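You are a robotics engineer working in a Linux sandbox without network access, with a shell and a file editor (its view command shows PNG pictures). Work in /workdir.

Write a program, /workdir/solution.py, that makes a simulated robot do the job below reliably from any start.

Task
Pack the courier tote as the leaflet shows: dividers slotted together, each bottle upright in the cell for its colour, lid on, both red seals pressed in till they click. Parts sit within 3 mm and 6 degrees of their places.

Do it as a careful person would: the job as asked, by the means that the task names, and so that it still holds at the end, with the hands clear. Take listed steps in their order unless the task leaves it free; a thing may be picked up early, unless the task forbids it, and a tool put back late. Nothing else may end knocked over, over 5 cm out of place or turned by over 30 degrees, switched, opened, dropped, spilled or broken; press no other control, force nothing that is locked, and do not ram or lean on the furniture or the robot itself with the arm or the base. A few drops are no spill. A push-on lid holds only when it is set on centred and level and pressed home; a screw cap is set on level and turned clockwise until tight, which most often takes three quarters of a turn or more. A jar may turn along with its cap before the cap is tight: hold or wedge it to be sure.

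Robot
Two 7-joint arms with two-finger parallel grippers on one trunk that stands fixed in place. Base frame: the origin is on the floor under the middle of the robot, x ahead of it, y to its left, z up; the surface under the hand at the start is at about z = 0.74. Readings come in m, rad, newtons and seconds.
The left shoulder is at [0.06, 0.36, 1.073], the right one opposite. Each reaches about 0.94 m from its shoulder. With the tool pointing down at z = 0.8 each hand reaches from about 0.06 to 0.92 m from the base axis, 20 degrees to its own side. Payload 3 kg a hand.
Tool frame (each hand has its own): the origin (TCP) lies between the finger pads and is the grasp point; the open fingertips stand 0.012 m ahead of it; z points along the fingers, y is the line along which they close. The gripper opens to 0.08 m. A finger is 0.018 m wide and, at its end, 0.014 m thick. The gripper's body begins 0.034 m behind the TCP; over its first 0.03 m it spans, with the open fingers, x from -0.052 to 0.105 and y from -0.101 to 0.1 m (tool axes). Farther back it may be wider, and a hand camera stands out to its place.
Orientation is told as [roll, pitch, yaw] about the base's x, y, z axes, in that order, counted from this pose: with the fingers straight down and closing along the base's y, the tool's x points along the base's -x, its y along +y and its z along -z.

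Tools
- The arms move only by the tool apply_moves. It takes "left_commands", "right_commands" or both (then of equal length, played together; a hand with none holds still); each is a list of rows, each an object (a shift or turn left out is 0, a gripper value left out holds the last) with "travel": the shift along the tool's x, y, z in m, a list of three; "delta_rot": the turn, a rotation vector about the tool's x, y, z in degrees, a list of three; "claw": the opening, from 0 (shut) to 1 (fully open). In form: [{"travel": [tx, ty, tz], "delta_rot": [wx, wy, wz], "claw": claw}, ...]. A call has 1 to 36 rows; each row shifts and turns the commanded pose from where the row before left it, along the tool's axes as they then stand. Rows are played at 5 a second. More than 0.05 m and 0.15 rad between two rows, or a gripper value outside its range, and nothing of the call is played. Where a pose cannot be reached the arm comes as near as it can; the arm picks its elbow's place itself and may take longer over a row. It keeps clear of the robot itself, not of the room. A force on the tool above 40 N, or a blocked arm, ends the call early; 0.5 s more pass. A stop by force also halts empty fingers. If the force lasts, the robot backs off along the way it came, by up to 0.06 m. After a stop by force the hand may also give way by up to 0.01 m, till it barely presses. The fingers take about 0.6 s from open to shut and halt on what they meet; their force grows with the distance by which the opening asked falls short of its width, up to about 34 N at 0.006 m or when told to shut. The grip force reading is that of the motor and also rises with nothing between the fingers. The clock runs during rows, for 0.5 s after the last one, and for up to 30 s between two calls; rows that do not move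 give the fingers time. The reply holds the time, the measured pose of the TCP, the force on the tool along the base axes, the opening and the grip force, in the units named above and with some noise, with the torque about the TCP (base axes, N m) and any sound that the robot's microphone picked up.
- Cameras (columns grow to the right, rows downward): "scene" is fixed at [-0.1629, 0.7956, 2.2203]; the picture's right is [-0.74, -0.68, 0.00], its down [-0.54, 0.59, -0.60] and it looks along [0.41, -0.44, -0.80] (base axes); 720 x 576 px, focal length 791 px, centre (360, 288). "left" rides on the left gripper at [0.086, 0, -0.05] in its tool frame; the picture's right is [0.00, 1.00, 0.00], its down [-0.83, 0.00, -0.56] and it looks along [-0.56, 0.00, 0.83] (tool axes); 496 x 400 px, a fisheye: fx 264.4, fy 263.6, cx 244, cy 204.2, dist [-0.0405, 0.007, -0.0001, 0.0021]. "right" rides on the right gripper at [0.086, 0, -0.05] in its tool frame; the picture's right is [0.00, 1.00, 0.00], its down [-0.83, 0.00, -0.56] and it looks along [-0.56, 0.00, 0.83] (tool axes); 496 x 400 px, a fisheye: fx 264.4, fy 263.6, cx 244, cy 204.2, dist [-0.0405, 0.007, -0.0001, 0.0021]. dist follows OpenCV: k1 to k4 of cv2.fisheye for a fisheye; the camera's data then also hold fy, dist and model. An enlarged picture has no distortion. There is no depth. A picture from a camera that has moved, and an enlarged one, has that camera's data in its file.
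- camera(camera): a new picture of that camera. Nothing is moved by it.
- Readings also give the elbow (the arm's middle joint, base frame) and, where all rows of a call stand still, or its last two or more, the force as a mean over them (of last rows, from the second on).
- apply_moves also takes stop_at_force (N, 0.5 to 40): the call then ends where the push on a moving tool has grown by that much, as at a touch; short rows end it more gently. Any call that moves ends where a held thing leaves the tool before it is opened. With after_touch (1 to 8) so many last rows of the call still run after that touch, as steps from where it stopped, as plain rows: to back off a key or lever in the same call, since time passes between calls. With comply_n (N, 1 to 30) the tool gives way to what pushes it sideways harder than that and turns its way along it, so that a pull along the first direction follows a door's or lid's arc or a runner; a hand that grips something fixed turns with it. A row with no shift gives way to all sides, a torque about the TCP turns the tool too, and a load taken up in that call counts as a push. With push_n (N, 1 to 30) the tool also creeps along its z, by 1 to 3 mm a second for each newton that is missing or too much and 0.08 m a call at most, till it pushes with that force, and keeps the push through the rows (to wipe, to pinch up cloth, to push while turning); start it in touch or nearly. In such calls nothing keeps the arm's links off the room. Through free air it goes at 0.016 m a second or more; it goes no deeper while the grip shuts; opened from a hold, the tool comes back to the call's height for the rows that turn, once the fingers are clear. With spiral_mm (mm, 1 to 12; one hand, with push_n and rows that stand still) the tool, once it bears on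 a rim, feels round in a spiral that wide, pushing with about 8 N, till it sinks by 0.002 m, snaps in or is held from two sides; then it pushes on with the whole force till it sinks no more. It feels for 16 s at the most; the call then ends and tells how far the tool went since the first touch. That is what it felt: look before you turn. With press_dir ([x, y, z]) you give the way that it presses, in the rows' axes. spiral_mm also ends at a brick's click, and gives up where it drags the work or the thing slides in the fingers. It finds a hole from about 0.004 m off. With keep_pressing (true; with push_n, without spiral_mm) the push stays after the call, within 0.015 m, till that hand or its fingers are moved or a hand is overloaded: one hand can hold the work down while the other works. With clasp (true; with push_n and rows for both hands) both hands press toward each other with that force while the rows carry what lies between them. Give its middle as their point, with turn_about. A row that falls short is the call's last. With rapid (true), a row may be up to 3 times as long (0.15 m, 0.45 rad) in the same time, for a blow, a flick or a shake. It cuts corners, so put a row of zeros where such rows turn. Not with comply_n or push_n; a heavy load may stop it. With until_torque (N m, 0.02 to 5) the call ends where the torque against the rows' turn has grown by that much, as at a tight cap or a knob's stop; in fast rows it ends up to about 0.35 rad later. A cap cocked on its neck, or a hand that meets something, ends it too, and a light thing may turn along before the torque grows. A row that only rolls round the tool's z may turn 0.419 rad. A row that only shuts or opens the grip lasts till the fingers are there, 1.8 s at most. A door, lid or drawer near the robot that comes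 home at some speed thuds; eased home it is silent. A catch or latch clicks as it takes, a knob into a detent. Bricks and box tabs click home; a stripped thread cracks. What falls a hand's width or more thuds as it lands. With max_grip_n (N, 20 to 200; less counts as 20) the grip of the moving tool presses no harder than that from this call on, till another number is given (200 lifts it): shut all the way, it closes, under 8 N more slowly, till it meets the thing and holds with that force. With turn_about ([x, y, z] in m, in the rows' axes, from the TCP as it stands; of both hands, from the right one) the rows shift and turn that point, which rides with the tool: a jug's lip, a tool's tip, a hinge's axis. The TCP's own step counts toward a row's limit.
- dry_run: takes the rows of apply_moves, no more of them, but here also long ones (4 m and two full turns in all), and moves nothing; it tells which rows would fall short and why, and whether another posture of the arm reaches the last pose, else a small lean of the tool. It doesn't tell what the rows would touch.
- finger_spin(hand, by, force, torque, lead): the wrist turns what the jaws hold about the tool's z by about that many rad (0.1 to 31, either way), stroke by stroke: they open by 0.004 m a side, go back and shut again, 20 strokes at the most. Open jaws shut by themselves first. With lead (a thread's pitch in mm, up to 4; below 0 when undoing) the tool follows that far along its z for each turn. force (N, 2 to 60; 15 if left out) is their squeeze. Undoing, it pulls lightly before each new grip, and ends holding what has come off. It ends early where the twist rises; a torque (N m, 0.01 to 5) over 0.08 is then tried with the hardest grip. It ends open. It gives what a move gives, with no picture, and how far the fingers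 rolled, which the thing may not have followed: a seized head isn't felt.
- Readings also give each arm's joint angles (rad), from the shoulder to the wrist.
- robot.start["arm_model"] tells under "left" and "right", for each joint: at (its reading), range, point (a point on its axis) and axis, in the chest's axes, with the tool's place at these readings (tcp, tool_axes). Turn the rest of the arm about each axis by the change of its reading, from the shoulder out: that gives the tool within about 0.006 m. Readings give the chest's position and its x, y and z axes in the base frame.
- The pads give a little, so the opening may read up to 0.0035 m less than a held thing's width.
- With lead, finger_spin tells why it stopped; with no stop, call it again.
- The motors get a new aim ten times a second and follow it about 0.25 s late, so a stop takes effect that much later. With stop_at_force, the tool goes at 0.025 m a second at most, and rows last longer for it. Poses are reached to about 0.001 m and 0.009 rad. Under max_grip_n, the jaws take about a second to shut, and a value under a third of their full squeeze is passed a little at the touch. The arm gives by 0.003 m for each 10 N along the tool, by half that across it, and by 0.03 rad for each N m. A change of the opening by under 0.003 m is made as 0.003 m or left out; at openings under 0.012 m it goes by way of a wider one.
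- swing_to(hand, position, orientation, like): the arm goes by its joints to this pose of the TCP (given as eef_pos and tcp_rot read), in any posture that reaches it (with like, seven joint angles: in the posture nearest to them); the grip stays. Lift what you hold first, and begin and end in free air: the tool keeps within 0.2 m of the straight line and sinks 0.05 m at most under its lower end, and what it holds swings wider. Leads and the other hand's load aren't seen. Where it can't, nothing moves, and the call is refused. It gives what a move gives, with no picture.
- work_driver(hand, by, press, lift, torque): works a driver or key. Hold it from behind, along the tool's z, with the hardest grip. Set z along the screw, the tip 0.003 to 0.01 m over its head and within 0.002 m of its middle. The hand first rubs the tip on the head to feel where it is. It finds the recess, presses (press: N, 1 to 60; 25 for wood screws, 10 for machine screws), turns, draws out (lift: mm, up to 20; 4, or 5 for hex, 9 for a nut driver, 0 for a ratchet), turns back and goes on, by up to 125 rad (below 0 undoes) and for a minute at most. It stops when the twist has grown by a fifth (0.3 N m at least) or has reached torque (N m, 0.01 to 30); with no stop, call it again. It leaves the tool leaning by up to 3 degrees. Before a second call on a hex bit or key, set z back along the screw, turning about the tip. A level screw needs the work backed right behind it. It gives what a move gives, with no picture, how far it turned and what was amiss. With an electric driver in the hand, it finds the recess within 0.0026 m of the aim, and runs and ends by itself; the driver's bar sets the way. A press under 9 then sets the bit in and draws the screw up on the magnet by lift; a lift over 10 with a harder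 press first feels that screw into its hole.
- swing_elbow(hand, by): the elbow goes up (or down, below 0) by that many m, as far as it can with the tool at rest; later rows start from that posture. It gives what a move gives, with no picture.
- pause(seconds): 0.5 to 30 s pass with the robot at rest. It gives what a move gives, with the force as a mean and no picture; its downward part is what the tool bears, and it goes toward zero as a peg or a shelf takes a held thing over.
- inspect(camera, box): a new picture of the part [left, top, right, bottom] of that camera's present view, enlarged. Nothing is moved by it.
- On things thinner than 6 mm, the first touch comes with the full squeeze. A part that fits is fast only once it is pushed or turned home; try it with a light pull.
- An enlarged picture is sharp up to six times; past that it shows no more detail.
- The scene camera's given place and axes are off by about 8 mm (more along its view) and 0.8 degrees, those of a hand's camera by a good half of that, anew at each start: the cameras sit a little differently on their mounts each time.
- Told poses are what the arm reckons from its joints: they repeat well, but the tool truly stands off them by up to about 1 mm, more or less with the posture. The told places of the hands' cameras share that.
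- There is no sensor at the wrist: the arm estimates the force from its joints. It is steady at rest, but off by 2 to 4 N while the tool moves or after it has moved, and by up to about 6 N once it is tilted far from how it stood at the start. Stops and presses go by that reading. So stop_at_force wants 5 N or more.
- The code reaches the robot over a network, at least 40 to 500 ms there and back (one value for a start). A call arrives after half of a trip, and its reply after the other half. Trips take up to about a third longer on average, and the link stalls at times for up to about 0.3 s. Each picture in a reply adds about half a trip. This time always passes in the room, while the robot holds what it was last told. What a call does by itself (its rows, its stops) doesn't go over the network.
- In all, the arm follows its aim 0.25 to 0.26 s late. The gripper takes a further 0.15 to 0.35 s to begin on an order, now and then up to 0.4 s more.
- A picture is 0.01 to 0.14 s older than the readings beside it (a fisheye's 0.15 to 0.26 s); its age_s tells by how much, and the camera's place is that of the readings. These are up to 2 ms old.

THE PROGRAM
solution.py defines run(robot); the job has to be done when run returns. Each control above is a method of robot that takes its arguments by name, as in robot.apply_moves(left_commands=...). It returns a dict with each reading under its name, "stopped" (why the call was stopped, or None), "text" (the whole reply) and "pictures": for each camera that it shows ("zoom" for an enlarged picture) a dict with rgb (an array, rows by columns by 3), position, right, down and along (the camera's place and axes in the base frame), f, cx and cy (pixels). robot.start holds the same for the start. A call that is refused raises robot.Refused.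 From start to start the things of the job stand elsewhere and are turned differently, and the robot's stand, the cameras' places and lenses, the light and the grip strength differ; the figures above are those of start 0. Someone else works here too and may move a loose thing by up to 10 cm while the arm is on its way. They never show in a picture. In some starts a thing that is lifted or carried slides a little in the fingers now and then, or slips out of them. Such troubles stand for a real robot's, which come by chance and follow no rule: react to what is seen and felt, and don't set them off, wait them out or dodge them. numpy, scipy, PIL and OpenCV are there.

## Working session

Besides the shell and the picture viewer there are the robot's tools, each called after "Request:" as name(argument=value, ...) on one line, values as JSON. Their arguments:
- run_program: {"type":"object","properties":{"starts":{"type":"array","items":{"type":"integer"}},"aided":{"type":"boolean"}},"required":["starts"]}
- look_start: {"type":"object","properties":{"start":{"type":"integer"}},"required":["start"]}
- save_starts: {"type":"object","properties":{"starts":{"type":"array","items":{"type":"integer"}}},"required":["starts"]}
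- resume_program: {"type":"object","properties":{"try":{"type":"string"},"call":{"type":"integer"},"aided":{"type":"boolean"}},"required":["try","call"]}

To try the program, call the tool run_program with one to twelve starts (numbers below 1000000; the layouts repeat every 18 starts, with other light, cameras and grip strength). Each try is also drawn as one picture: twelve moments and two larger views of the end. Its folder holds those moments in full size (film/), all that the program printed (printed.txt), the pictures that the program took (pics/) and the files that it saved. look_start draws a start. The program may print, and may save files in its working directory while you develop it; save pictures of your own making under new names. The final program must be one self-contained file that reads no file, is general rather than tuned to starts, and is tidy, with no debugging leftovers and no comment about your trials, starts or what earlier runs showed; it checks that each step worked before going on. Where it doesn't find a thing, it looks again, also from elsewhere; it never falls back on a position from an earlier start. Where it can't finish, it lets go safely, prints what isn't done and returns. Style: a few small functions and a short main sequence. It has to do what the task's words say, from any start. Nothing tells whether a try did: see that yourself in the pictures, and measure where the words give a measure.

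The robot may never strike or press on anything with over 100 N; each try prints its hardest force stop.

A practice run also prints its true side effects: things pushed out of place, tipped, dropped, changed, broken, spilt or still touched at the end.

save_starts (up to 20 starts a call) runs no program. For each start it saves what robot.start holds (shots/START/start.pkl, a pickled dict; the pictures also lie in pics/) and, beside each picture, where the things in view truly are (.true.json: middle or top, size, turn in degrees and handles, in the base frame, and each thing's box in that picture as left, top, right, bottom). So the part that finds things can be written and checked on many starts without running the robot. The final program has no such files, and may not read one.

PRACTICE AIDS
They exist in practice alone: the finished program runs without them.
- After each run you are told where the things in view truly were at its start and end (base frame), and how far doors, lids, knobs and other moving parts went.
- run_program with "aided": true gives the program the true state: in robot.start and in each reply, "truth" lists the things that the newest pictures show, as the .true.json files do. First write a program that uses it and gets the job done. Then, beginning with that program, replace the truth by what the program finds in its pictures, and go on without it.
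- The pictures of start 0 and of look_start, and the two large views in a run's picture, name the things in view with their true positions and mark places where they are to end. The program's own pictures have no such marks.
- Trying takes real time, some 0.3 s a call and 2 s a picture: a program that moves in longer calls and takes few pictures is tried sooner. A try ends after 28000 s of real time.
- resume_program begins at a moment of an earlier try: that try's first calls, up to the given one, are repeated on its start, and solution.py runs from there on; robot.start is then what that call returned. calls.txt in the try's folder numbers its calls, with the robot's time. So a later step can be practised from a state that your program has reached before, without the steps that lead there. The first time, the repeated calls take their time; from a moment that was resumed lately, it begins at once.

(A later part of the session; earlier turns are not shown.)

View /workdir/v/a.png

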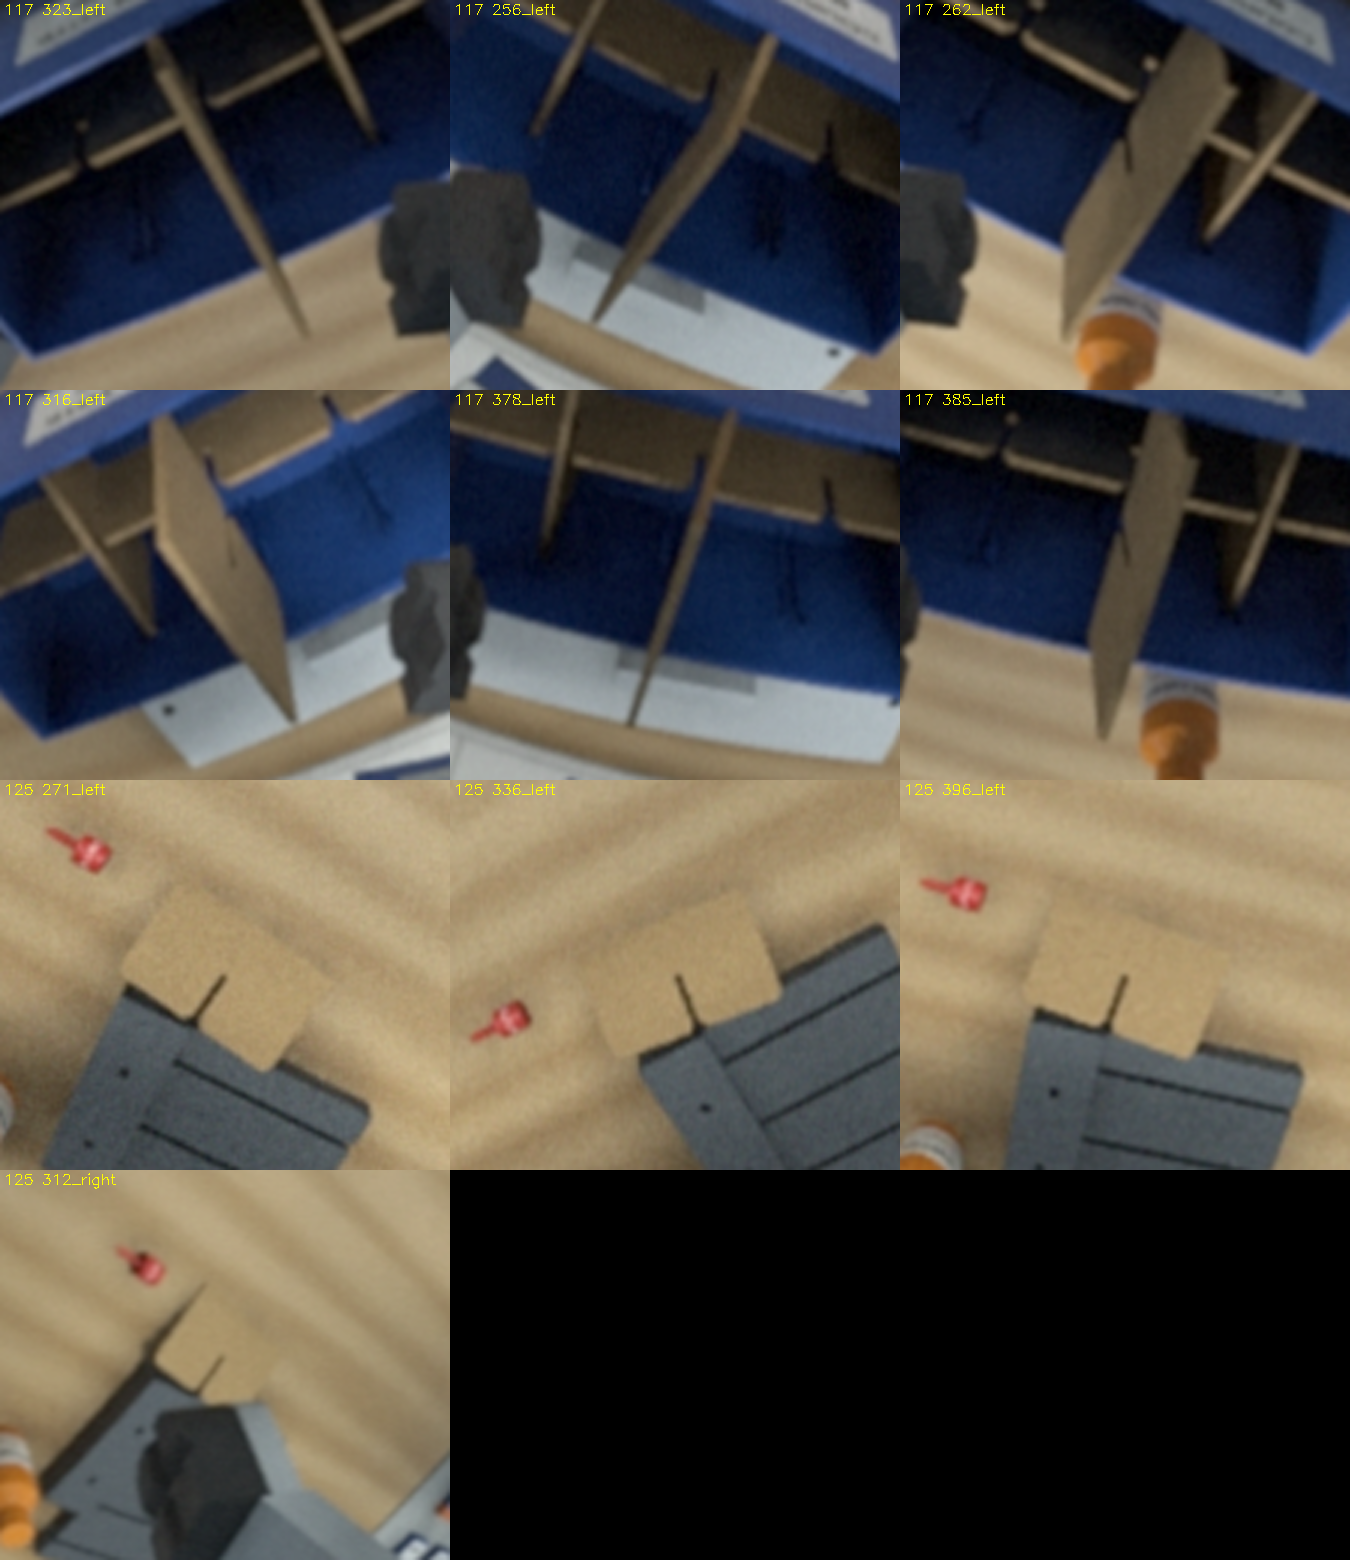

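```bash
cd /workdir && wc -l src/*.py solution.py && cat mk.sh && cat src/a_model.py
```

```text
   149 src/a_model.py
   288 src/b_vision.py
   212 src/c_arm.py
   335 src/d_bench.py
    56 src/dev.py
   466 src/e_steps.py
    17 src/p_survey.py
  1435 solution.py
  2958 total
cd /workdir; cat src/a_model.py src/b_vision.py src/c_arm.py src/d_bench.py src/e_steps.py src/dev.py > solution.py; python3 -m py_compile solution.py
"""Packs the courier tote: dividers, bottles, lid and seals, guided by the hand cameras."""
from contextlib import suppress
from dataclasses import dataclass, field, replace
from functools import lru_cache
from itertools import islice, product

import cv2
import numpy as np
from scipy.ndimage import correlate1d, map_coordinates, minimum_filter1d
from scipy.optimize import least_squares
from scipy.spatial import ConvexHull
from scipy.spatial.transform import Rotation

# ------------------------------------------------------------------ geometry

MM = 0.001
TABLE = 0.74
CRUISE = TABLE + 0.21
WORK_AREA = ((0.22, 1.04), (-0.66, 0.70))
DOWN = np.diag([-1.0, 1.0, -1.0, 1.0])


def frame(at=(0, 0, 0), yaw=0.0, pitch=0.0, roll=0.0):
    pose = np.eye(4)
    pose[:3, :3] = Rotation.from_euler("xyz", [roll, pitch, yaw], degrees=True).as_matrix()
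    pose[:3, 3] = at
    return pose


def nudge(six):
    pose = np.eye(4)
    pose[:3, :3] = Rotation.from_rotvec(six[3:]).as_matrix()
    pose[:3, 3] = six[:3]
    return pose


def apply(pose, points):
    return np.asarray(points, float) @ pose[:3, :3].T + pose[:3, 3]


def heading(vector):
    return np.degrees(np.arctan2(vector[1], vector[0]))


def wrap(angle):
    return (angle + 180) % 360 - 180


def mm(*values):
    return np.array(values, float) * MM


def box(x, y, z):
    """Corners of a box, from its (low, high) limits in mm."""
    return np.array(list(product(x, y, z)), float) * MM


def turned(*rings, sides=32):
    """Vertices of a solid of revolution about z, from (radius, height) pairs in mm."""
    angle = np.linspace(0, 2 * np.pi, sides, endpoint=False)
    return np.vstack([np.c_[r * np.cos(angle), r * np.sin(angle), np.full(sides, z)]
                      for r, z in rings]) * MM


# ------------------------------------------------------------------ the parts

@dataclass(eq=False)
class Shape:
    """A part as convex pieces, with what is needed to find it from above."""
    name: str
    colour: str
    pieces: list                # those that show its colour
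    solid: list = None          # those that the hand has to keep off, if they differ
    screens: list = ()          # pieces of another colour that may hide some of it
    heights: tuple = ()         # mm over the table at which its plan shows its colour
    plan: list = None           # the pieces that make up this plan, if not all
    symmetry: int = 360         # degrees after which it looks the same; 0 if round
    grid: float = 4 * MM
    rest: np.ndarray = field(default_factory=frame)


ON_TABLE = (30 * MM, 30 * MM, 0, 0, 0, 0.3)
UNTURNED = (10 * MM, 10 * MM, 10 * MM, 0, 0, 0)
ASKEW = (30 * MM, 30 * MM, 15 * MM, 0.3, 0.3, 0.3)


@dataclass(eq=False)
class Thing:
    shape: Shape
    pose: np.ndarray
    seen: float = 0.0           # share of its outline that the pictures confirm
    spread: tuple = ON_TABLE    # how far a fit may shift it along and turn it about the base's axes

    @property
    def at(self):
        return self.pose[:3, 3]

    @property
    def yaw(self):
        return heading((self.pose @ np.linalg.inv(self.shape.rest))[:3, 0])

    @property
    def middle(self):
        corners = self.corners()
        return (corners.min(0) + corners.max(0)) / 2

    @property
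    def top(self):
        return self.corners()[:, 2].max()

    def corners(self):
        return apply(self.pose, np.vstack(self.shape.pieces))


RIM, FLOOR, PITCH, HOLE_X = 98, 4, 50, 113
TABS = [box((101 * end, 124 * end), (-14.8, 14.8), (RIM - 5, RIM)) for end in (1, -1)]
WALLS = ([box((-101, 101), (48.5 * side, 51 * side), (0, RIM)) for side in (1, -1)]
         + [box((98.5 * end, 101 * end), (-51, 51), (0, RIM)) for end in (1, -1)])
TOTE = Shape("tote", "blue", [box((-101, 101), (-51, 51), (0, RIM))] + TABS, WALLS + TABS,
             heights=(3, RIM), plan=[0], symmetry=180)
LID_LIP, LID_TOP, HANDLE_TOP = 6, 9, 27
LID = Shape("lid", "light", [box((-124, 124), (-51, 51), (LID_LIP + 1, LID_TOP)),
                             box((-35, 35), (-7, 7), (LID_TOP, HANDLE_TOP))],
            heights=(LID_TOP,), symmetry=180)
RACK_SLOTS, RACK_FLOOR, DIVIDER_HEIGHT = (66, 22, -22, -66), 5, 60
RACK = Shape("rack", "dark", [box((-88.5, 88.5), (-55, 55), (0, 20)), box((-88.5, 29.5), (-95.5, -55), (0, 26))],
             screens=[box((slot - 3, slot + 3), (-half, half), (RACK_FLOOR, RACK_FLOOR + DIVIDER_HEIGHT))
                      for slot, half in zip(RACK_SLOTS, (98, 48, 48, 48))], heights=(12,))
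LONG_DIVIDER = Shape("long divider", "wood", [box((-97, 97), (-1.5, 1.5), (0, DIVIDER_HEIGHT))], symmetry=180)
SHORT_DIVIDER = Shape("short divider", "wood", [box((-47, 47), (-1.5, 1.5), (0, DIVIDER_HEIGHT))], symmetry=180)
BOTTLE_HEIGHT = 87
BOTTLE_PIECES = [turned((19, 40), (19, 56), (9, 68)), turned((11, 69), (11, 86), (10, BOTTLE_HEIGHT))]
BACK_ROW = ("pink", "purple", "orange", "green")    # from the left; the front row is its reverse
CELLS = [(colour, frame(mm((1.5 - k) * PITCH, y, FLOOR)))
         for y, row in ((-PITCH / 2, BACK_ROW), (PITCH / 2, BACK_ROW[::-1])) for k, colour in enumerate(row)]
BOTTLES = {colour: Shape(colour + " bottle", colour, BOTTLE_PIECES, heights=(50, 68, 86), plan=[1],
                         symmetry=0, grid=2 * MM) for colour in BACK_ROW}
CAPS = {colour: replace(bottle, colour="lit " + colour, pieces=[turned((10.65, BOTTLE_HEIGHT))], plan=None,
                        heights=(FLOOR + BOTTLE_HEIGHT,), rest=frame(mm(0, 0, FLOOR)))
        for colour, bottle in BOTTLES.items()}      # all that shows well of a bottle in the tote
FALLEN = {colour: replace(bottle, pieces=BOTTLE_PIECES + [turned((18, 0), (19, 1), (19, 11))],
                          screens=[turned((19, 12), (19, 39))], solid=[turned((19, 0), (19, 56), (11, BOTTLE_HEIGHT))],
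                          heights=(19,), plan=None, symmetry=360, rest=frame(mm(44, 0, 19), pitch=-90))
          for colour, bottle in BOTTLES.items()}
SEAL_TIP = 28
SEAL = Shape("seal", "red", [turned((8, -8), (8, 8)), turned((2.5, -8), (2.5, -23), (0.9, -SEAL_TIP))],
             heights=(8,), grid=1.5 * MM, rest=frame(mm(0, 0, 8), pitch=-90))
UPENDED = replace(SEAL, heights=(16,), plan=[0], symmetry=0, rest=frame(mm(0, 0, 8), pitch=180))
```

```bash
cd /workdir && cat src/b_vision.py
```

```text
# ------------------------------------------------------------------ pictures

# log(R/G) and log(B/G) of each colour, counted from those of the table's wood
TINTS = [("wood", 0, 0), ("grey", -0.17, 0.3), ("grey", -0.33, 0.45), ("blue", -0.7, 1.0), ("blue", -0.22, 0.64),
         ("red", 0.85, 0.15), ("green", -0.9, -0.22), ("orange", 0.38, -0.58), ("purple", 0.23, 1.08),
         ("purple", 0.1, 0.76), ("pink", 0.3, 0.53)]
SHEEN = {"orange": "wood", "red": "pink"}       # what a colour may look like where it mirrors the light


def hand_pieces(opening):
    """The hand as boxes in the tool frame: fingers first, then body, camera and wrist."""
    gap = opening / MM / 2
    fingers = [box(x, (side * (gap + a), side * (gap + b)), z) for side in (1, -1)
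               for x, (a, b), z in [((-9, 9), (0, 14.5), (-8, 12)), ((-10, 10), (8, 20), (-14, -8)),
                                    ((-10.5, 10.5), (11, 26), (-36, -14))]]
    return fingers + [box((-23, 23), (-103, 103), (-70, -34)), box((-30, 30), (-105, 105), (-125, -70)),
                      box((-53, -23), (-50, 50), (-85, -44)), box((-45, 45), (-45, 90), (-200, -110)),
                      box((30, 112), (-15, 15), (-100, -47))]


class View:
    """A hand camera's picture, with its colours sorted and its lens model."""

    def __init__(self, picture, arm):
        self.lens, self.arm = picture, arm
        self.told = np.eye(4)
        axes = np.array([picture["right"], picture["down"], picture["along"]]).T
        self.told[:3, :3], self.told[:3, 3] = Rotation.from_matrix(axes).as_matrix(), picture["position"]
        self.tool = arm.tool()
        rgb = picture["rgb"].astype(np.float32)
        self.linear = (rgb / 255) ** 2.2
        soft = cv2.GaussianBlur(rgb, (0, 0), 0.8) + 4
        self.tint = np.log(soft[..., [0, 2]] / soft[..., 1:2])
        self.level = soft.max(2)
        self.hidden = np.zeros(self.level.shape, np.uint8)
        self.hide(self.tool, hand_pieces(arm.opening())[:6])
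        if arm.wood is None:
            arm.wood = np.median(self.tint[self._woodlike()], axis=0)
        self.kind = np.argmin([((self.tint - arm.wood - np.float32(t[1:])) ** 2).sum(2) for t in TINTS], axis=0)

    def _woodlike(self):
        red, blue = self.tint[..., 0], self.tint[..., 1]
        return (red > 0) & (red < 0.45) & (blue < -0.13) & (blue > -0.75) & (self.level > 40)

    def _tinted(self, colour):
        return np.array([tint[0] == colour for tint in TINTS])[self.kind]

    def hide(self, pose, pieces):
        """Marks what lies behind those pieces as not to be seen."""
        for piece in pieces:
            hull = cv2.convexHull(np.int32(np.clip(self.project(apply(pose, piece)), -9000, 9000)))
            cv2.fillConvexPoly(self.hidden, hull, 1)
        self.masks = {}

    def local(self, points, mount=None):
        camera = self.told @ nudge(self.arm.mount if mount is None else mount)
        return (points - camera[:3, 3]) @ camera[:3, :3]

    def project(self, points, mount=None):
        local, lens = self.local(points, mount), self.lens
        if "dist" in lens:
            radius = np.hypot(local[..., 0], local[..., 1]) + 1e-9
            angle = np.arctan2(radius, local[..., 2])
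            scale = angle * np.polyval([*lens["dist"][::-1], 1], np.minimum(angle, 1.4) ** 2) / radius
        else:
            scale = 1 / np.maximum(local[..., 2], 1e-3)
        focal = [lens["f"], lens.get("fy", lens["f"])]
        return local[..., :2] * scale[..., None] * focal + [lens["cx"] - 0.5, lens["cy"] - 0.5]

    def mask(self, colour):
        """1 where the picture has that colour, 0 where it has another, NaN where the hand hides it."""
        how, _, plain = colour.rpartition(" ")
        if how == "glossy":
            return np.maximum(self.mask(plain), self.mask(SHEEN.get(plain, plain)))
        if how == "lit":
            level = self.level * self.mask("glossy " + plain)
            brightest = cv2.dilate(np.nan_to_num(level), np.ones((int(self.lens["f"] / 20) | 1,) * 2))
            return np.clip((level / (brightest + 1) - 0.74) / 0.14, 0, 1)
        if colour not in self.masks:
            wood = self.level[self._tinted("wood")]
            level = self.level / (np.median(wood) if wood.size > 2000 else 120)
            shade = {"light": level > 0.5, "dark": level < 1.0, "blue": level < 0.5}.get(colour, False)
            found = self._tinted(colour) | self._tinted("grey") & shade
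            self.masks[colour] = np.where(self.hidden, np.nan, found).astype(np.float32)
        return self.masks[colour]

    def sample(self, image, points):
        u, v = np.moveaxis(np.float32(self.project(points)), -1, 0)
        return cv2.remap(image, u, v, cv2.INTER_LINEAR, borderValue=np.nan)


# ------------------------------------------------------------------ fitting outlines

def outline(view, thing):
    """Points along the thing's silhouette (its own frame), their pixels and outward normals."""
    flats = [view.local(apply(thing.pose, piece)) for piece in [*thing.shape.pieces, *thing.shape.screens]]
    flats = [np.float32(1000 * p[:, :2] / np.maximum(p[:, 2:], 5 * MM)) for p in flats]
    hulls = [cv2.convexHull(flat, returnPoints=False)[:, 0] for flat in flats]
    points, tangents = [], []
    for k, (piece, hull) in enumerate(zip(thing.shape.pieces, hulls)):
        others = [flats[j][hulls[j]] for j in range(len(hulls)) if j != k]
        loop = piece[np.r_[hull, hull[0]]]
        lengths = np.linalg.norm(np.diff(view.project(apply(thing.pose, loop)), axis=0), axis=1)
        count, path = int(np.clip(lengths.sum() / 5, 32, 300)), np.r_[0, lengths.cumsum()]
        marks = np.interp((np.arange(count) + 0.5) / count * path[-1], path, range(len(loop)))
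        edges = np.minimum(marks.astype(int), len(hull) - 1)
        sides = np.diff(loop, axis=0)[edges]
        along = loop[edges] + (marks - edges)[:, None] * sides
        for point, side, (x, y, z) in zip(along, sides, view.local(apply(thing.pose, along))):
            if z > 5 * MM and all(cv2.pointPolygonTest(other, (1000 * x / z, 1000 * y / z), True)
                                  < -2000 / view.lens["f"] for other in others):
                points.append(point)
                tangents.append(side)
    points, tangents = np.reshape(points, (-1, 3)), np.reshape(tangents, (-1, 3))
    pixels = view.project(apply(thing.pose, points))
    step = view.project(apply(thing.pose, points + 1e-3 * tangents)) - pixels
    step /= np.linalg.norm(step, axis=1, keepdims=True) + 1e-12
    return points, pixels, np.c_[step[:, 1], -step[:, 0]]


def profiles(image, pixels, normals, offsets, **how):
    at = pixels[:, None] + offsets[..., None] * normals[:, None]
    return map_coordinates(image, [at[..., 1], at[..., 0]], order=1, **how)


def find_edges(view, mask, pixels, normals, reach):
    """How far along each normal the colour ends, to a fraction of a pixel, and where it does."""
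    offsets = np.arange(-reach - 3, reach + 3.1, 0.5)
    inside = profiles(mask, pixels, normals, offsets[None], cval=np.nan)
    drop = np.nan_to_num(correlate1d(inside, np.r_[np.ones(4), 0, 0, 0, -np.ones(4)] / 4))[:, 6:-6]
    offsets = offsets[6:-6]
    best = (correlate1d(drop, [0.25, 0.5, 0.25]) - 0.25 * np.abs(offsets) / reach).argmax(1)
    shift, window = offsets[best], np.arange(-3, 3.1, 0.25)
    for _ in range(2):
        colour = np.stack([profiles(view.linear[..., c], pixels, normals, shift[:, None] + window,
                                    mode="nearest") for c in range(3)], axis=-1)
        outer = colour[:, -3:].mean(1, keepdims=True)
        contrast = colour[:, :3].mean(1, keepdims=True) - outer
        share = ((colour - outer) * contrast).sum(2) / ((contrast ** 2).sum(2) + 1e-12)
        shift = shift + np.clip(4.25 * (np.clip(share[:, 4:-4], -0.2, 1.2).mean(1) - 0.5), -1.5, 1.5)
    return shift, drop[np.arange(len(best)), best] > 0.65


def match_edges(view, thing, reach):
    """Pairs the outline with the picture's edges, up to reach (m) away; tells what share of it fits."""
    points, pixels, normals = outline(view, thing)
    mask = view.mask(thing.shape.colour)
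    scale = view.lens["f"] / max(np.linalg.norm(view.local(thing.middle)), 0.05)
    shift, found = find_edges(view, mask, pixels, normals, np.clip(round(reach * scale), 2, 60))
    close = found & (np.abs(shift) < max(1.3, 0.47 * reach * scale))
    shown = np.isfinite(profiles(mask, pixels, normals, np.array([[-3, 3]]), cval=np.nan)).all(1)
    targets = pixels + shift[:, None] * normals
    return ((view, points[found], targets[found], normals[found]),
            close.sum() / max(shown.sum(), 0.6 * len(points), 1))


SURE = 0.5                      # share of its outline from which a thing counts as seen
MOUNT_ERROR = np.array([5 * MM] * 3 + [0.008] * 3)


def fit(thing, views, reach=10 * MM, calibrate=False):
    """Moves the thing until its outline lies on the edges in the views.

    With calibrate, the place of the views' camera on its hand is found as well.
    """
    about = frame(thing.middle)
    start, arm = np.linalg.inv(about) @ thing.pose, views[0].arm
    spread = np.r_[thing.spread, MOUNT_ERROR * calibrate]
    if thing.shape.symmetry == 0:
        spread[5] = 0
    free = spread > 0
    value = np.r_[np.zeros(6), arm.mount][free] / spread[free]

    def unpack(value):
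        full = np.zeros(12)
        full[free] = value * spread[free]
        return about @ nudge(full[:6]) @ start, full[6:] if calibrate else None

    def misses(value, matches):
        pose, mount = unpack(value)
        return np.concatenate([((view.project(apply(pose, points), mount) - targets) * normals).sum(1)
                               for view, points, targets, normals in matches] + [0.5 * value])

    for share, softness in ((1, 4.0), (0.6, 2.0), (0.3, 1.0), (0.12, 0.5)):
        matches = [match_edges(view, thing, reach * share)[0] for view in views]
        value = least_squares(misses, value, args=(matches,), loss="cauchy", f_scale=softness,
                              max_nfev=30).x
        thing.pose, mount = unpack(value)
        if calibrate:
            arm.mount = mount
    thing.seen = np.mean(sorted(match_edges(view, thing, 1.5 * MM)[1] for view in views)[-2:])
    return thing


# ------------------------------------------------------------------ finding things

def template(shape, yaw):
    """Weights that reward the shape's colour inside its plan and punish it just outside."""
    pose = frame(yaw=yaw) @ shape.rest
    plan = [apply(pose, shape.pieces[k])[:, :2] / shape.grid for k in shape.plan or range(len(shape.pieces))]
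    half = int(np.abs(np.vstack(plan)).max()) + 6
    inside = np.zeros((2 * half + 1,) * 2, np.uint8)
    for points in plan:
        cv2.fillConvexPoly(inside, cv2.convexHull(np.int32((points + half) * 16)), 1, shift=4)
    ring = cv2.dilate(inside, np.ones((9, 9))) - cv2.dilate(inside, np.ones((3, 3)))
    return np.float32(inside / inside.sum() - ring / ring.sum())


def plan_of(view, shape, lift=0):
    """A grid over the table, and where on it the view shows the shape's colour at the shape's heights."""
    x, y = np.meshgrid(*[np.arange(low, high, shape.grid) for low, high in WORK_AREA])
    mask = view.mask(shape.colour)
    layers = [view.sample(mask, np.dstack([x, y, np.full(x.shape, TABLE + (lift + h) * MM)]))
              for h in shape.heights]
    return x, y, np.nan_to_num(np.min(layers, axis=0))


def spots(view, shape):
    """The places of all patches of the shape's colour."""
    x, y, plan = plan_of(view, shape)
    count, labels = cv2.connectedComponents(np.uint8(plan > 0.5))
    return [np.array([x[labels == k].mean(), y[labels == k].mean(), TABLE + shape.heights[0] * MM])
            for k in range(1, count) if (labels == k).sum() > 8]


def guesses(view, shape, count, lift):
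    """Rough poses at which the view shows the shape's plan in its colour, best first."""
    x, y, plan = plan_of(view, shape, lift)
    left, top, width, height = cv2.boundingRect(np.uint8(plan > 0.5))
    x, y, plan = (grid[max(top - 9, 0):top + height + 9, max(left - 9, 0):left + width + 9] for grid in (x, y, plan))
    yaws = np.arange(0, shape.symmetry or 1, 4 if shape.grid > 3 * MM else 15)
    scores = np.array([cv2.filter2D(plan, -1, template(shape, yaw), borderType=cv2.BORDER_CONSTANT)
                       for yaw in yaws])
    best, apart = scores.max(0), np.ptp(np.vstack(shape.pieces), axis=0)[:2].max() * 0.6
    for _ in range(count):
        cell = np.unravel_index(best.argmax(), best.shape)
        if best[cell] < 0.3:
            return
        at = (x[cell], y[cell], TABLE + lift * MM)
        yield Thing(shape, frame(at, yaws[scores[:, cell[0], cell[1]].argmax()]) @ shape.rest)
        best[np.hypot(x - at[0], y - at[1]) < max(apart, 0.02)] = 0


def distinct(things, apart):
    kept = []
    for thing in sorted(things, key=lambda t: -t.seen):
        if all(np.linalg.norm((thing.middle - other.middle)[:2]) > apart for other in kept):
            kept.append(thing)
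    return kept


def votes(views, colour, points):
    """For each point, the share of the views that show the colour there."""
    shown = np.array([view.sample(view.mask(colour), points[:, None])[:, 0] for view in views])
    return np.nansum(shown, axis=0) / np.maximum(np.isfinite(shown).sum(0), 2)


def coloured(thing, views):
    """Where an outline alone may mislead: whether the views also agree on the colours inside it."""
    shape = thing.shape
    cores, labels = ([apply(thing.pose, piece.mean(0)) for piece in pieces] for pieces in (shape.pieces, shape.screens))
    if shape in FALLEN.values() and votes(views, shape.colour, labels + mm(0, 0, 15))[0] > 0.2:
        return False
    vague = thing.spread is ASKEW or shape in CAPS.values()
    return not vague or votes(views, shape.colour, np.array(cores)).mean() > 0.45


def detect(views, shape, count=1, lift=0, spread=ON_TABLE):
    """The things of that shape, about lift mm over the table, whose outline the views confirm; best seen first."""
    found = [fit(replace(guess, spread=spread), [view]) for view in views
             for guess in guesses(view, shape, count + 1, lift)]
    found = [fit(thing, views, 4 * MM) for thing in distinct(found, 0.015)[:count + 3]]
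    return distinct([thing for thing in found if thing.seen > SURE and coloured(thing, views)], 0.03)[:count]


def tumbled(views, colour, space):
    """The bottle of that colour, if any, that reaches into the space (a cloud of points) at any slant."""
    blob = space[votes(views, colour, space) > 0.85]
    if len(blob) < 5:
        return []
    tries = [Thing(FALLEN[colour], frame(blob.mean(0), yaw, -tilt) @ frame(mm(0, 0, -58)), spread=ASKEW)
             for yaw in range(0, 360, 45) for tilt in (40, 80)]
    best = max((fit(fit(guess, views, 16 * MM), views, 5 * MM) for guess in tries),
               key=lambda thing: sum(match_edges(view, thing, 1.5 * MM)[1] for view in views))
    axis = best.pose[:3, 2]
    tilt = np.degrees(np.arccos(axis[2]))
    best.shape, best.pose = (BOTTLES if tilt < 40 else FALLEN)[colour], frame(best.at, heading(-axis), -tilt)
    return [best] if best.seen > 0.65 and best.top > space[:, 2].min() else []
```

```bash
cd /workdir && cat src/c_arm.py
```

```text
# ------------------------------------------------------------------ the arms

class Trouble(Exception):
    """A step did not go as planned."""


@dataclass
class Pose:
    """Where a TCP is. At yaw 0 the camera is on the robot's side; a positive pitch raises it."""
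    at: np.ndarray
    yaw: float = 0.0
    pitch: float = 0.0
    roll: float = 0.0

    @staticmethod
    def of(tool):
        roll, pitch, yaw = Rotation.from_matrix((tool @ DOWN)[:3, :3]).as_euler("xyz", degrees=True)
        return Pose(tool[:3, 3].copy(), yaw, pitch, roll)

    def tool(self):
        return frame(self.at, self.yaw, self.pitch, self.roll) @ DOWN

    def up(self, by):
        return Pose(self.at + np.array([0, 0, by]), self.yaw, self.pitch, self.roll)

    def at_least(self, height):
        return self.up(max(0.0, height - self.at[2]))

    def numbers(self):
        return np.r_[self.at, self.yaw, self.pitch, self.roll]


def rows_through(poses, step, turn=8.0):
    """Rows that lead along straight lines from the first pose through the others."""
    rows, last = [], poses[0].tool()
    for a, b in zip(poses, poses[1:]):
        change = b.numbers() - a.numbers()
        count = np.ceil(max(np.linalg.norm(change[:3]) / step, np.linalg.norm(change[3:]) / turn))
        for share in np.arange(1, count + 1) / max(count, 1):
            numbers = a.numbers() + share * change
            tool = Pose(numbers[:3], *numbers[3:]).tool()
            delta, last = np.linalg.inv(last) @ tool, tool
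            rows.append({"travel": delta[:3, 3].tolist(),
                         "delta_rot": Rotation.from_matrix(delta[:3, :3]).as_rotvec(degrees=True).tolist()})
    return rows


def via_cruise(start, goal):
    return [start.at_least(CRUISE), goal.at_least(CRUISE), goal]


class Arm:
    CAMERA = mm(86, 0, -50)
    UPPER_ARM, FOREARM, STRETCH, YAW_RANGE = 0.327, 0.393, (0.22, 0.714), 148

    def __init__(self, robot, name):
        self.robot, self.name, self.reading = robot, name, robot.start
        self.side = 1 if name == "left" else -1
        self.shoulder = np.add(robot.start["arm_model"][name]["point"][0], robot.start["chest position"])
        self.mount, self.wood = np.zeros(6), None
        self.other, self.parked, self.still = None, False, True

    def read(self, what):
        return self.reading[f"{self.name}_{what}"]

    def opening(self):
        return self.read("gripper_width")

    def pose(self):
        roll, pitch, yaw = np.degrees(self.read("tcp_rot"))
        return self.unwound(Pose(np.array(self.read("eef_pos")), yaw, pitch, roll))

    def tool(self):
        return self.pose().tool()

    def wrist(self, pose):
        """The wrist's centre at that pose, the two ends of its housing and a point of the forearm."""
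        along = pose.tool()[:3, 2]
        flange = pose.at - 0.207 * along
        inward = np.cross(along, np.cross(self.shoulder - flange, along))
        inward /= np.linalg.norm(inward)
        centre, across = flange + 0.088 * inward, 0.075 * np.cross(along, inward)
        return np.array([centre, centre + across, centre - across, centre + 0.12 * (self.shoulder - centre)])

    def stretch(self, pose):
        return np.linalg.norm(self.wrist(pose)[0] - self.shoulder)

    def bend(self, pose):
        """The sine of the angle by which the hand is bent down from the forearm's line, with the elbow up."""
        span = self.wrist(pose)[0] - self.shoulder
        length = np.linalg.norm(span)
        corner = (length ** 2 + self.FOREARM ** 2 - self.UPPER_ARM ** 2) / (2 * length * self.FOREARM)
        slope = np.degrees(np.arccos(min(corner, 1.0)) - np.arcsin(span[2] / length)) + 12
        return -pose.tool()[:3, 2] @ frame(yaw=heading(span), pitch=slope)[:3, 2]

    def middle_yaw(self, at):
        """The yaw at which the last joint is half way between its stops."""
        return heading(at - self.shoulder) - 45 * self.side

    def unwound(self, pose):
        middle = self.middle_yaw(pose.at)
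        return Pose(pose.at, middle + wrap(pose.yaw - middle), pose.pitch, pose.roll)

    def reaches(self, pose):
        return (self.STRETCH[0] < self.stretch(pose) < self.STRETCH[1] and self.bend(pose) > -0.4
                and abs(pose.yaw - self.middle_yaw(pose.at)) < self.YAW_RANGE
                and np.linalg.norm((self.wrist(pose)[0] - self.other.shoulder)[:2]) > 0.25)

    def strain(self, pose):
        """Grows as the pose nears the bounds of what the arm can do."""
        stretch, twist = self.stretch(pose), abs(pose.yaw - self.middle_yaw(pose.at))
        return (max(0.0, stretch - 0.66, 0.36 - stretch) / 0.05 + max(0.0, twist - 60) / 200
                + max(0.0, 0.15 - self.bend(pose)) * 1.5)

    def wound_up(self):
        return (np.abs(self.read("joint angles")[0:5:2]) > (1.9, 1.9, 2.3)).any()

    def can_follow(self, poses):
        self.other.park()
        rows = rows_through([self.pose()] + poses, 0.4, 40)
        try:
            text = self.robot.dry_run(**{f"{self.name}_commands": rows or [{}]})["text"]
        except self.robot.Refused:
            return False
        return "would fall short" not in text

    def play(self, rows, **options):
        """Plays the rows; tells whether something stopped them."""
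        self.parked = self.still = False
        for first in range(0, len(rows), 36):
            self.reading = self.robot.apply_moves(**{f"{self.name}_commands": rows[first:first + 36]},
                                                  **options)
            if "left the tool" in (self.reading["stopped"] or ""):
                raise Trouble("the part slipped out of the fingers")
            if self.reading["stopped"]:
                return True
        return False

    def move(self, *poses, step=45 * MM, opening=None, **options):
        """Moves through the poses; tells whether something stopped it."""
        rows = rows_through([self.pose(), *poses], step) + [{}]
        if opening is not None:
            rows[0] = dict(rows[0], claw=min(1.0, opening / 0.08))
        return self.play(rows, **options)

    def feel(self, goal, force=7.0, step=5 * MM):
        """Moves toward the goal until it touches something; tells whether it did."""
        touched = self.move(goal, step=step, stop_at_force=force)
        if "out of reach" in self.reading["text"] and np.linalg.norm(self.pose().at - goal.at) > 2 * MM:
            raise Trouble(f"the {self.name} arm fell short")
        return touched

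    def swing(self, goal):
        """Goes to the goal by the joints, into a posture like the one that the arm began in."""
        self.parked = self.still = False
        self.reading = self.robot.swing_to(hand=self.name, position=goal.at.tolist(),
                                           orientation=np.radians([goal.roll, goal.pitch, wrap(goal.yaw)]).tolist(),
                                           like=self.robot.start[f"{self.name}_joint angles"])
        note('swung', self.name, self.read("joint angles"))

    def misses(self, goal):
        return np.linalg.norm(self.pose().at - goal.at) > 0.02

    def travel(self, goal):
        """Goes to the goal over everything that stands on the table; starts afresh if it falls short."""
        self.other.park()
        stopped = self.move(*via_cruise(self.pose(), goal))
        note('joints', self.name, np.round(self.read("joint angles"), 1).tolist())
        if not stopped and self.misses(goal):
            self.park()
            self.swing(goal.at_least(TABLE + 0.27))
            stopped = self.move(goal)
        if stopped or self.misses(goal):
            raise Trouble(f"the {self.name} arm did not get to its place")

    def park(self):
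        aside = Pose(np.array([0.40, 0.6 * self.side, TABLE + 0.3]))
        if not self.parked and not self.move(*via_cruise(self.pose(), aside)) and self.wound_up():
            self.swing(aside)
        self.parked = True

    def grip(self, opening):
        self.play([{"claw": min(1.0, opening / 0.08)}])

    def look(self, points=None, margin=15 * MM):
        """A picture of everything, or an enlarged one of those points."""
        if not self.still:
            self.reading, self.still = self.robot.pause(seconds=0.6), True
        if points is None:
            return View(self.robot.camera(camera=self.name)["pictures"][self.name], self)
        local = apply(np.linalg.inv(self.tool() @ frame(self.CAMERA, 90) @ frame(roll=-34.2)), points)
        radius = np.hypot(local[:, 0], local[:, 1]) + 1e-9
        lens = self.robot.start["pictures"][self.name]
        pixels = local[:, :2] * (0.98 * lens["f"] * np.arctan2(radius, local[:, 2]) / radius)[:, None]
        pad = lens["f"] * margin / np.linalg.norm(local, axis=1).min()
        size = np.array(lens["rgb"].shape[1::-1])
        low = np.clip(pixels.min(0) + [lens["cx"], lens["cy"]] - pad, 0, size - 40)
        high = np.clip(pixels.max(0) + [lens["cx"], lens["cy"]] + pad, low + 40, size)
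        reply = self.robot.inspect(camera=self.name, box=[*map(float, low), *map(float, high)])
        return View(reply["pictures"]["zoom"], self)

    def viewpoint(self, target, yaw, height, pitch=0.0, off_axis=10):
        """A pose from which the camera, that high over the target, sees it so many degrees above its axis."""
        leans = sorted(range(-40, 41, 5), key=lambda lean: abs(lean - pitch))
        for way, lean in product(yaw + np.array([0, 30, -30, 60, -60, 90, -90]), leans):
            ahead = height * np.tan(np.radians(34 - off_axis - lean))
            camera = apply(frame(target, way), [-ahead, 0, height])
            pose = self.unwound(Pose(camera - apply(frame(yaw=way, pitch=lean) @ DOWN, self.CAMERA), way, lean))
            if self.reaches(pose) and 0.26 < self.stretch(pose) < 0.69 and self.bend(pose) > 0.1:
                return pose
        return None
```

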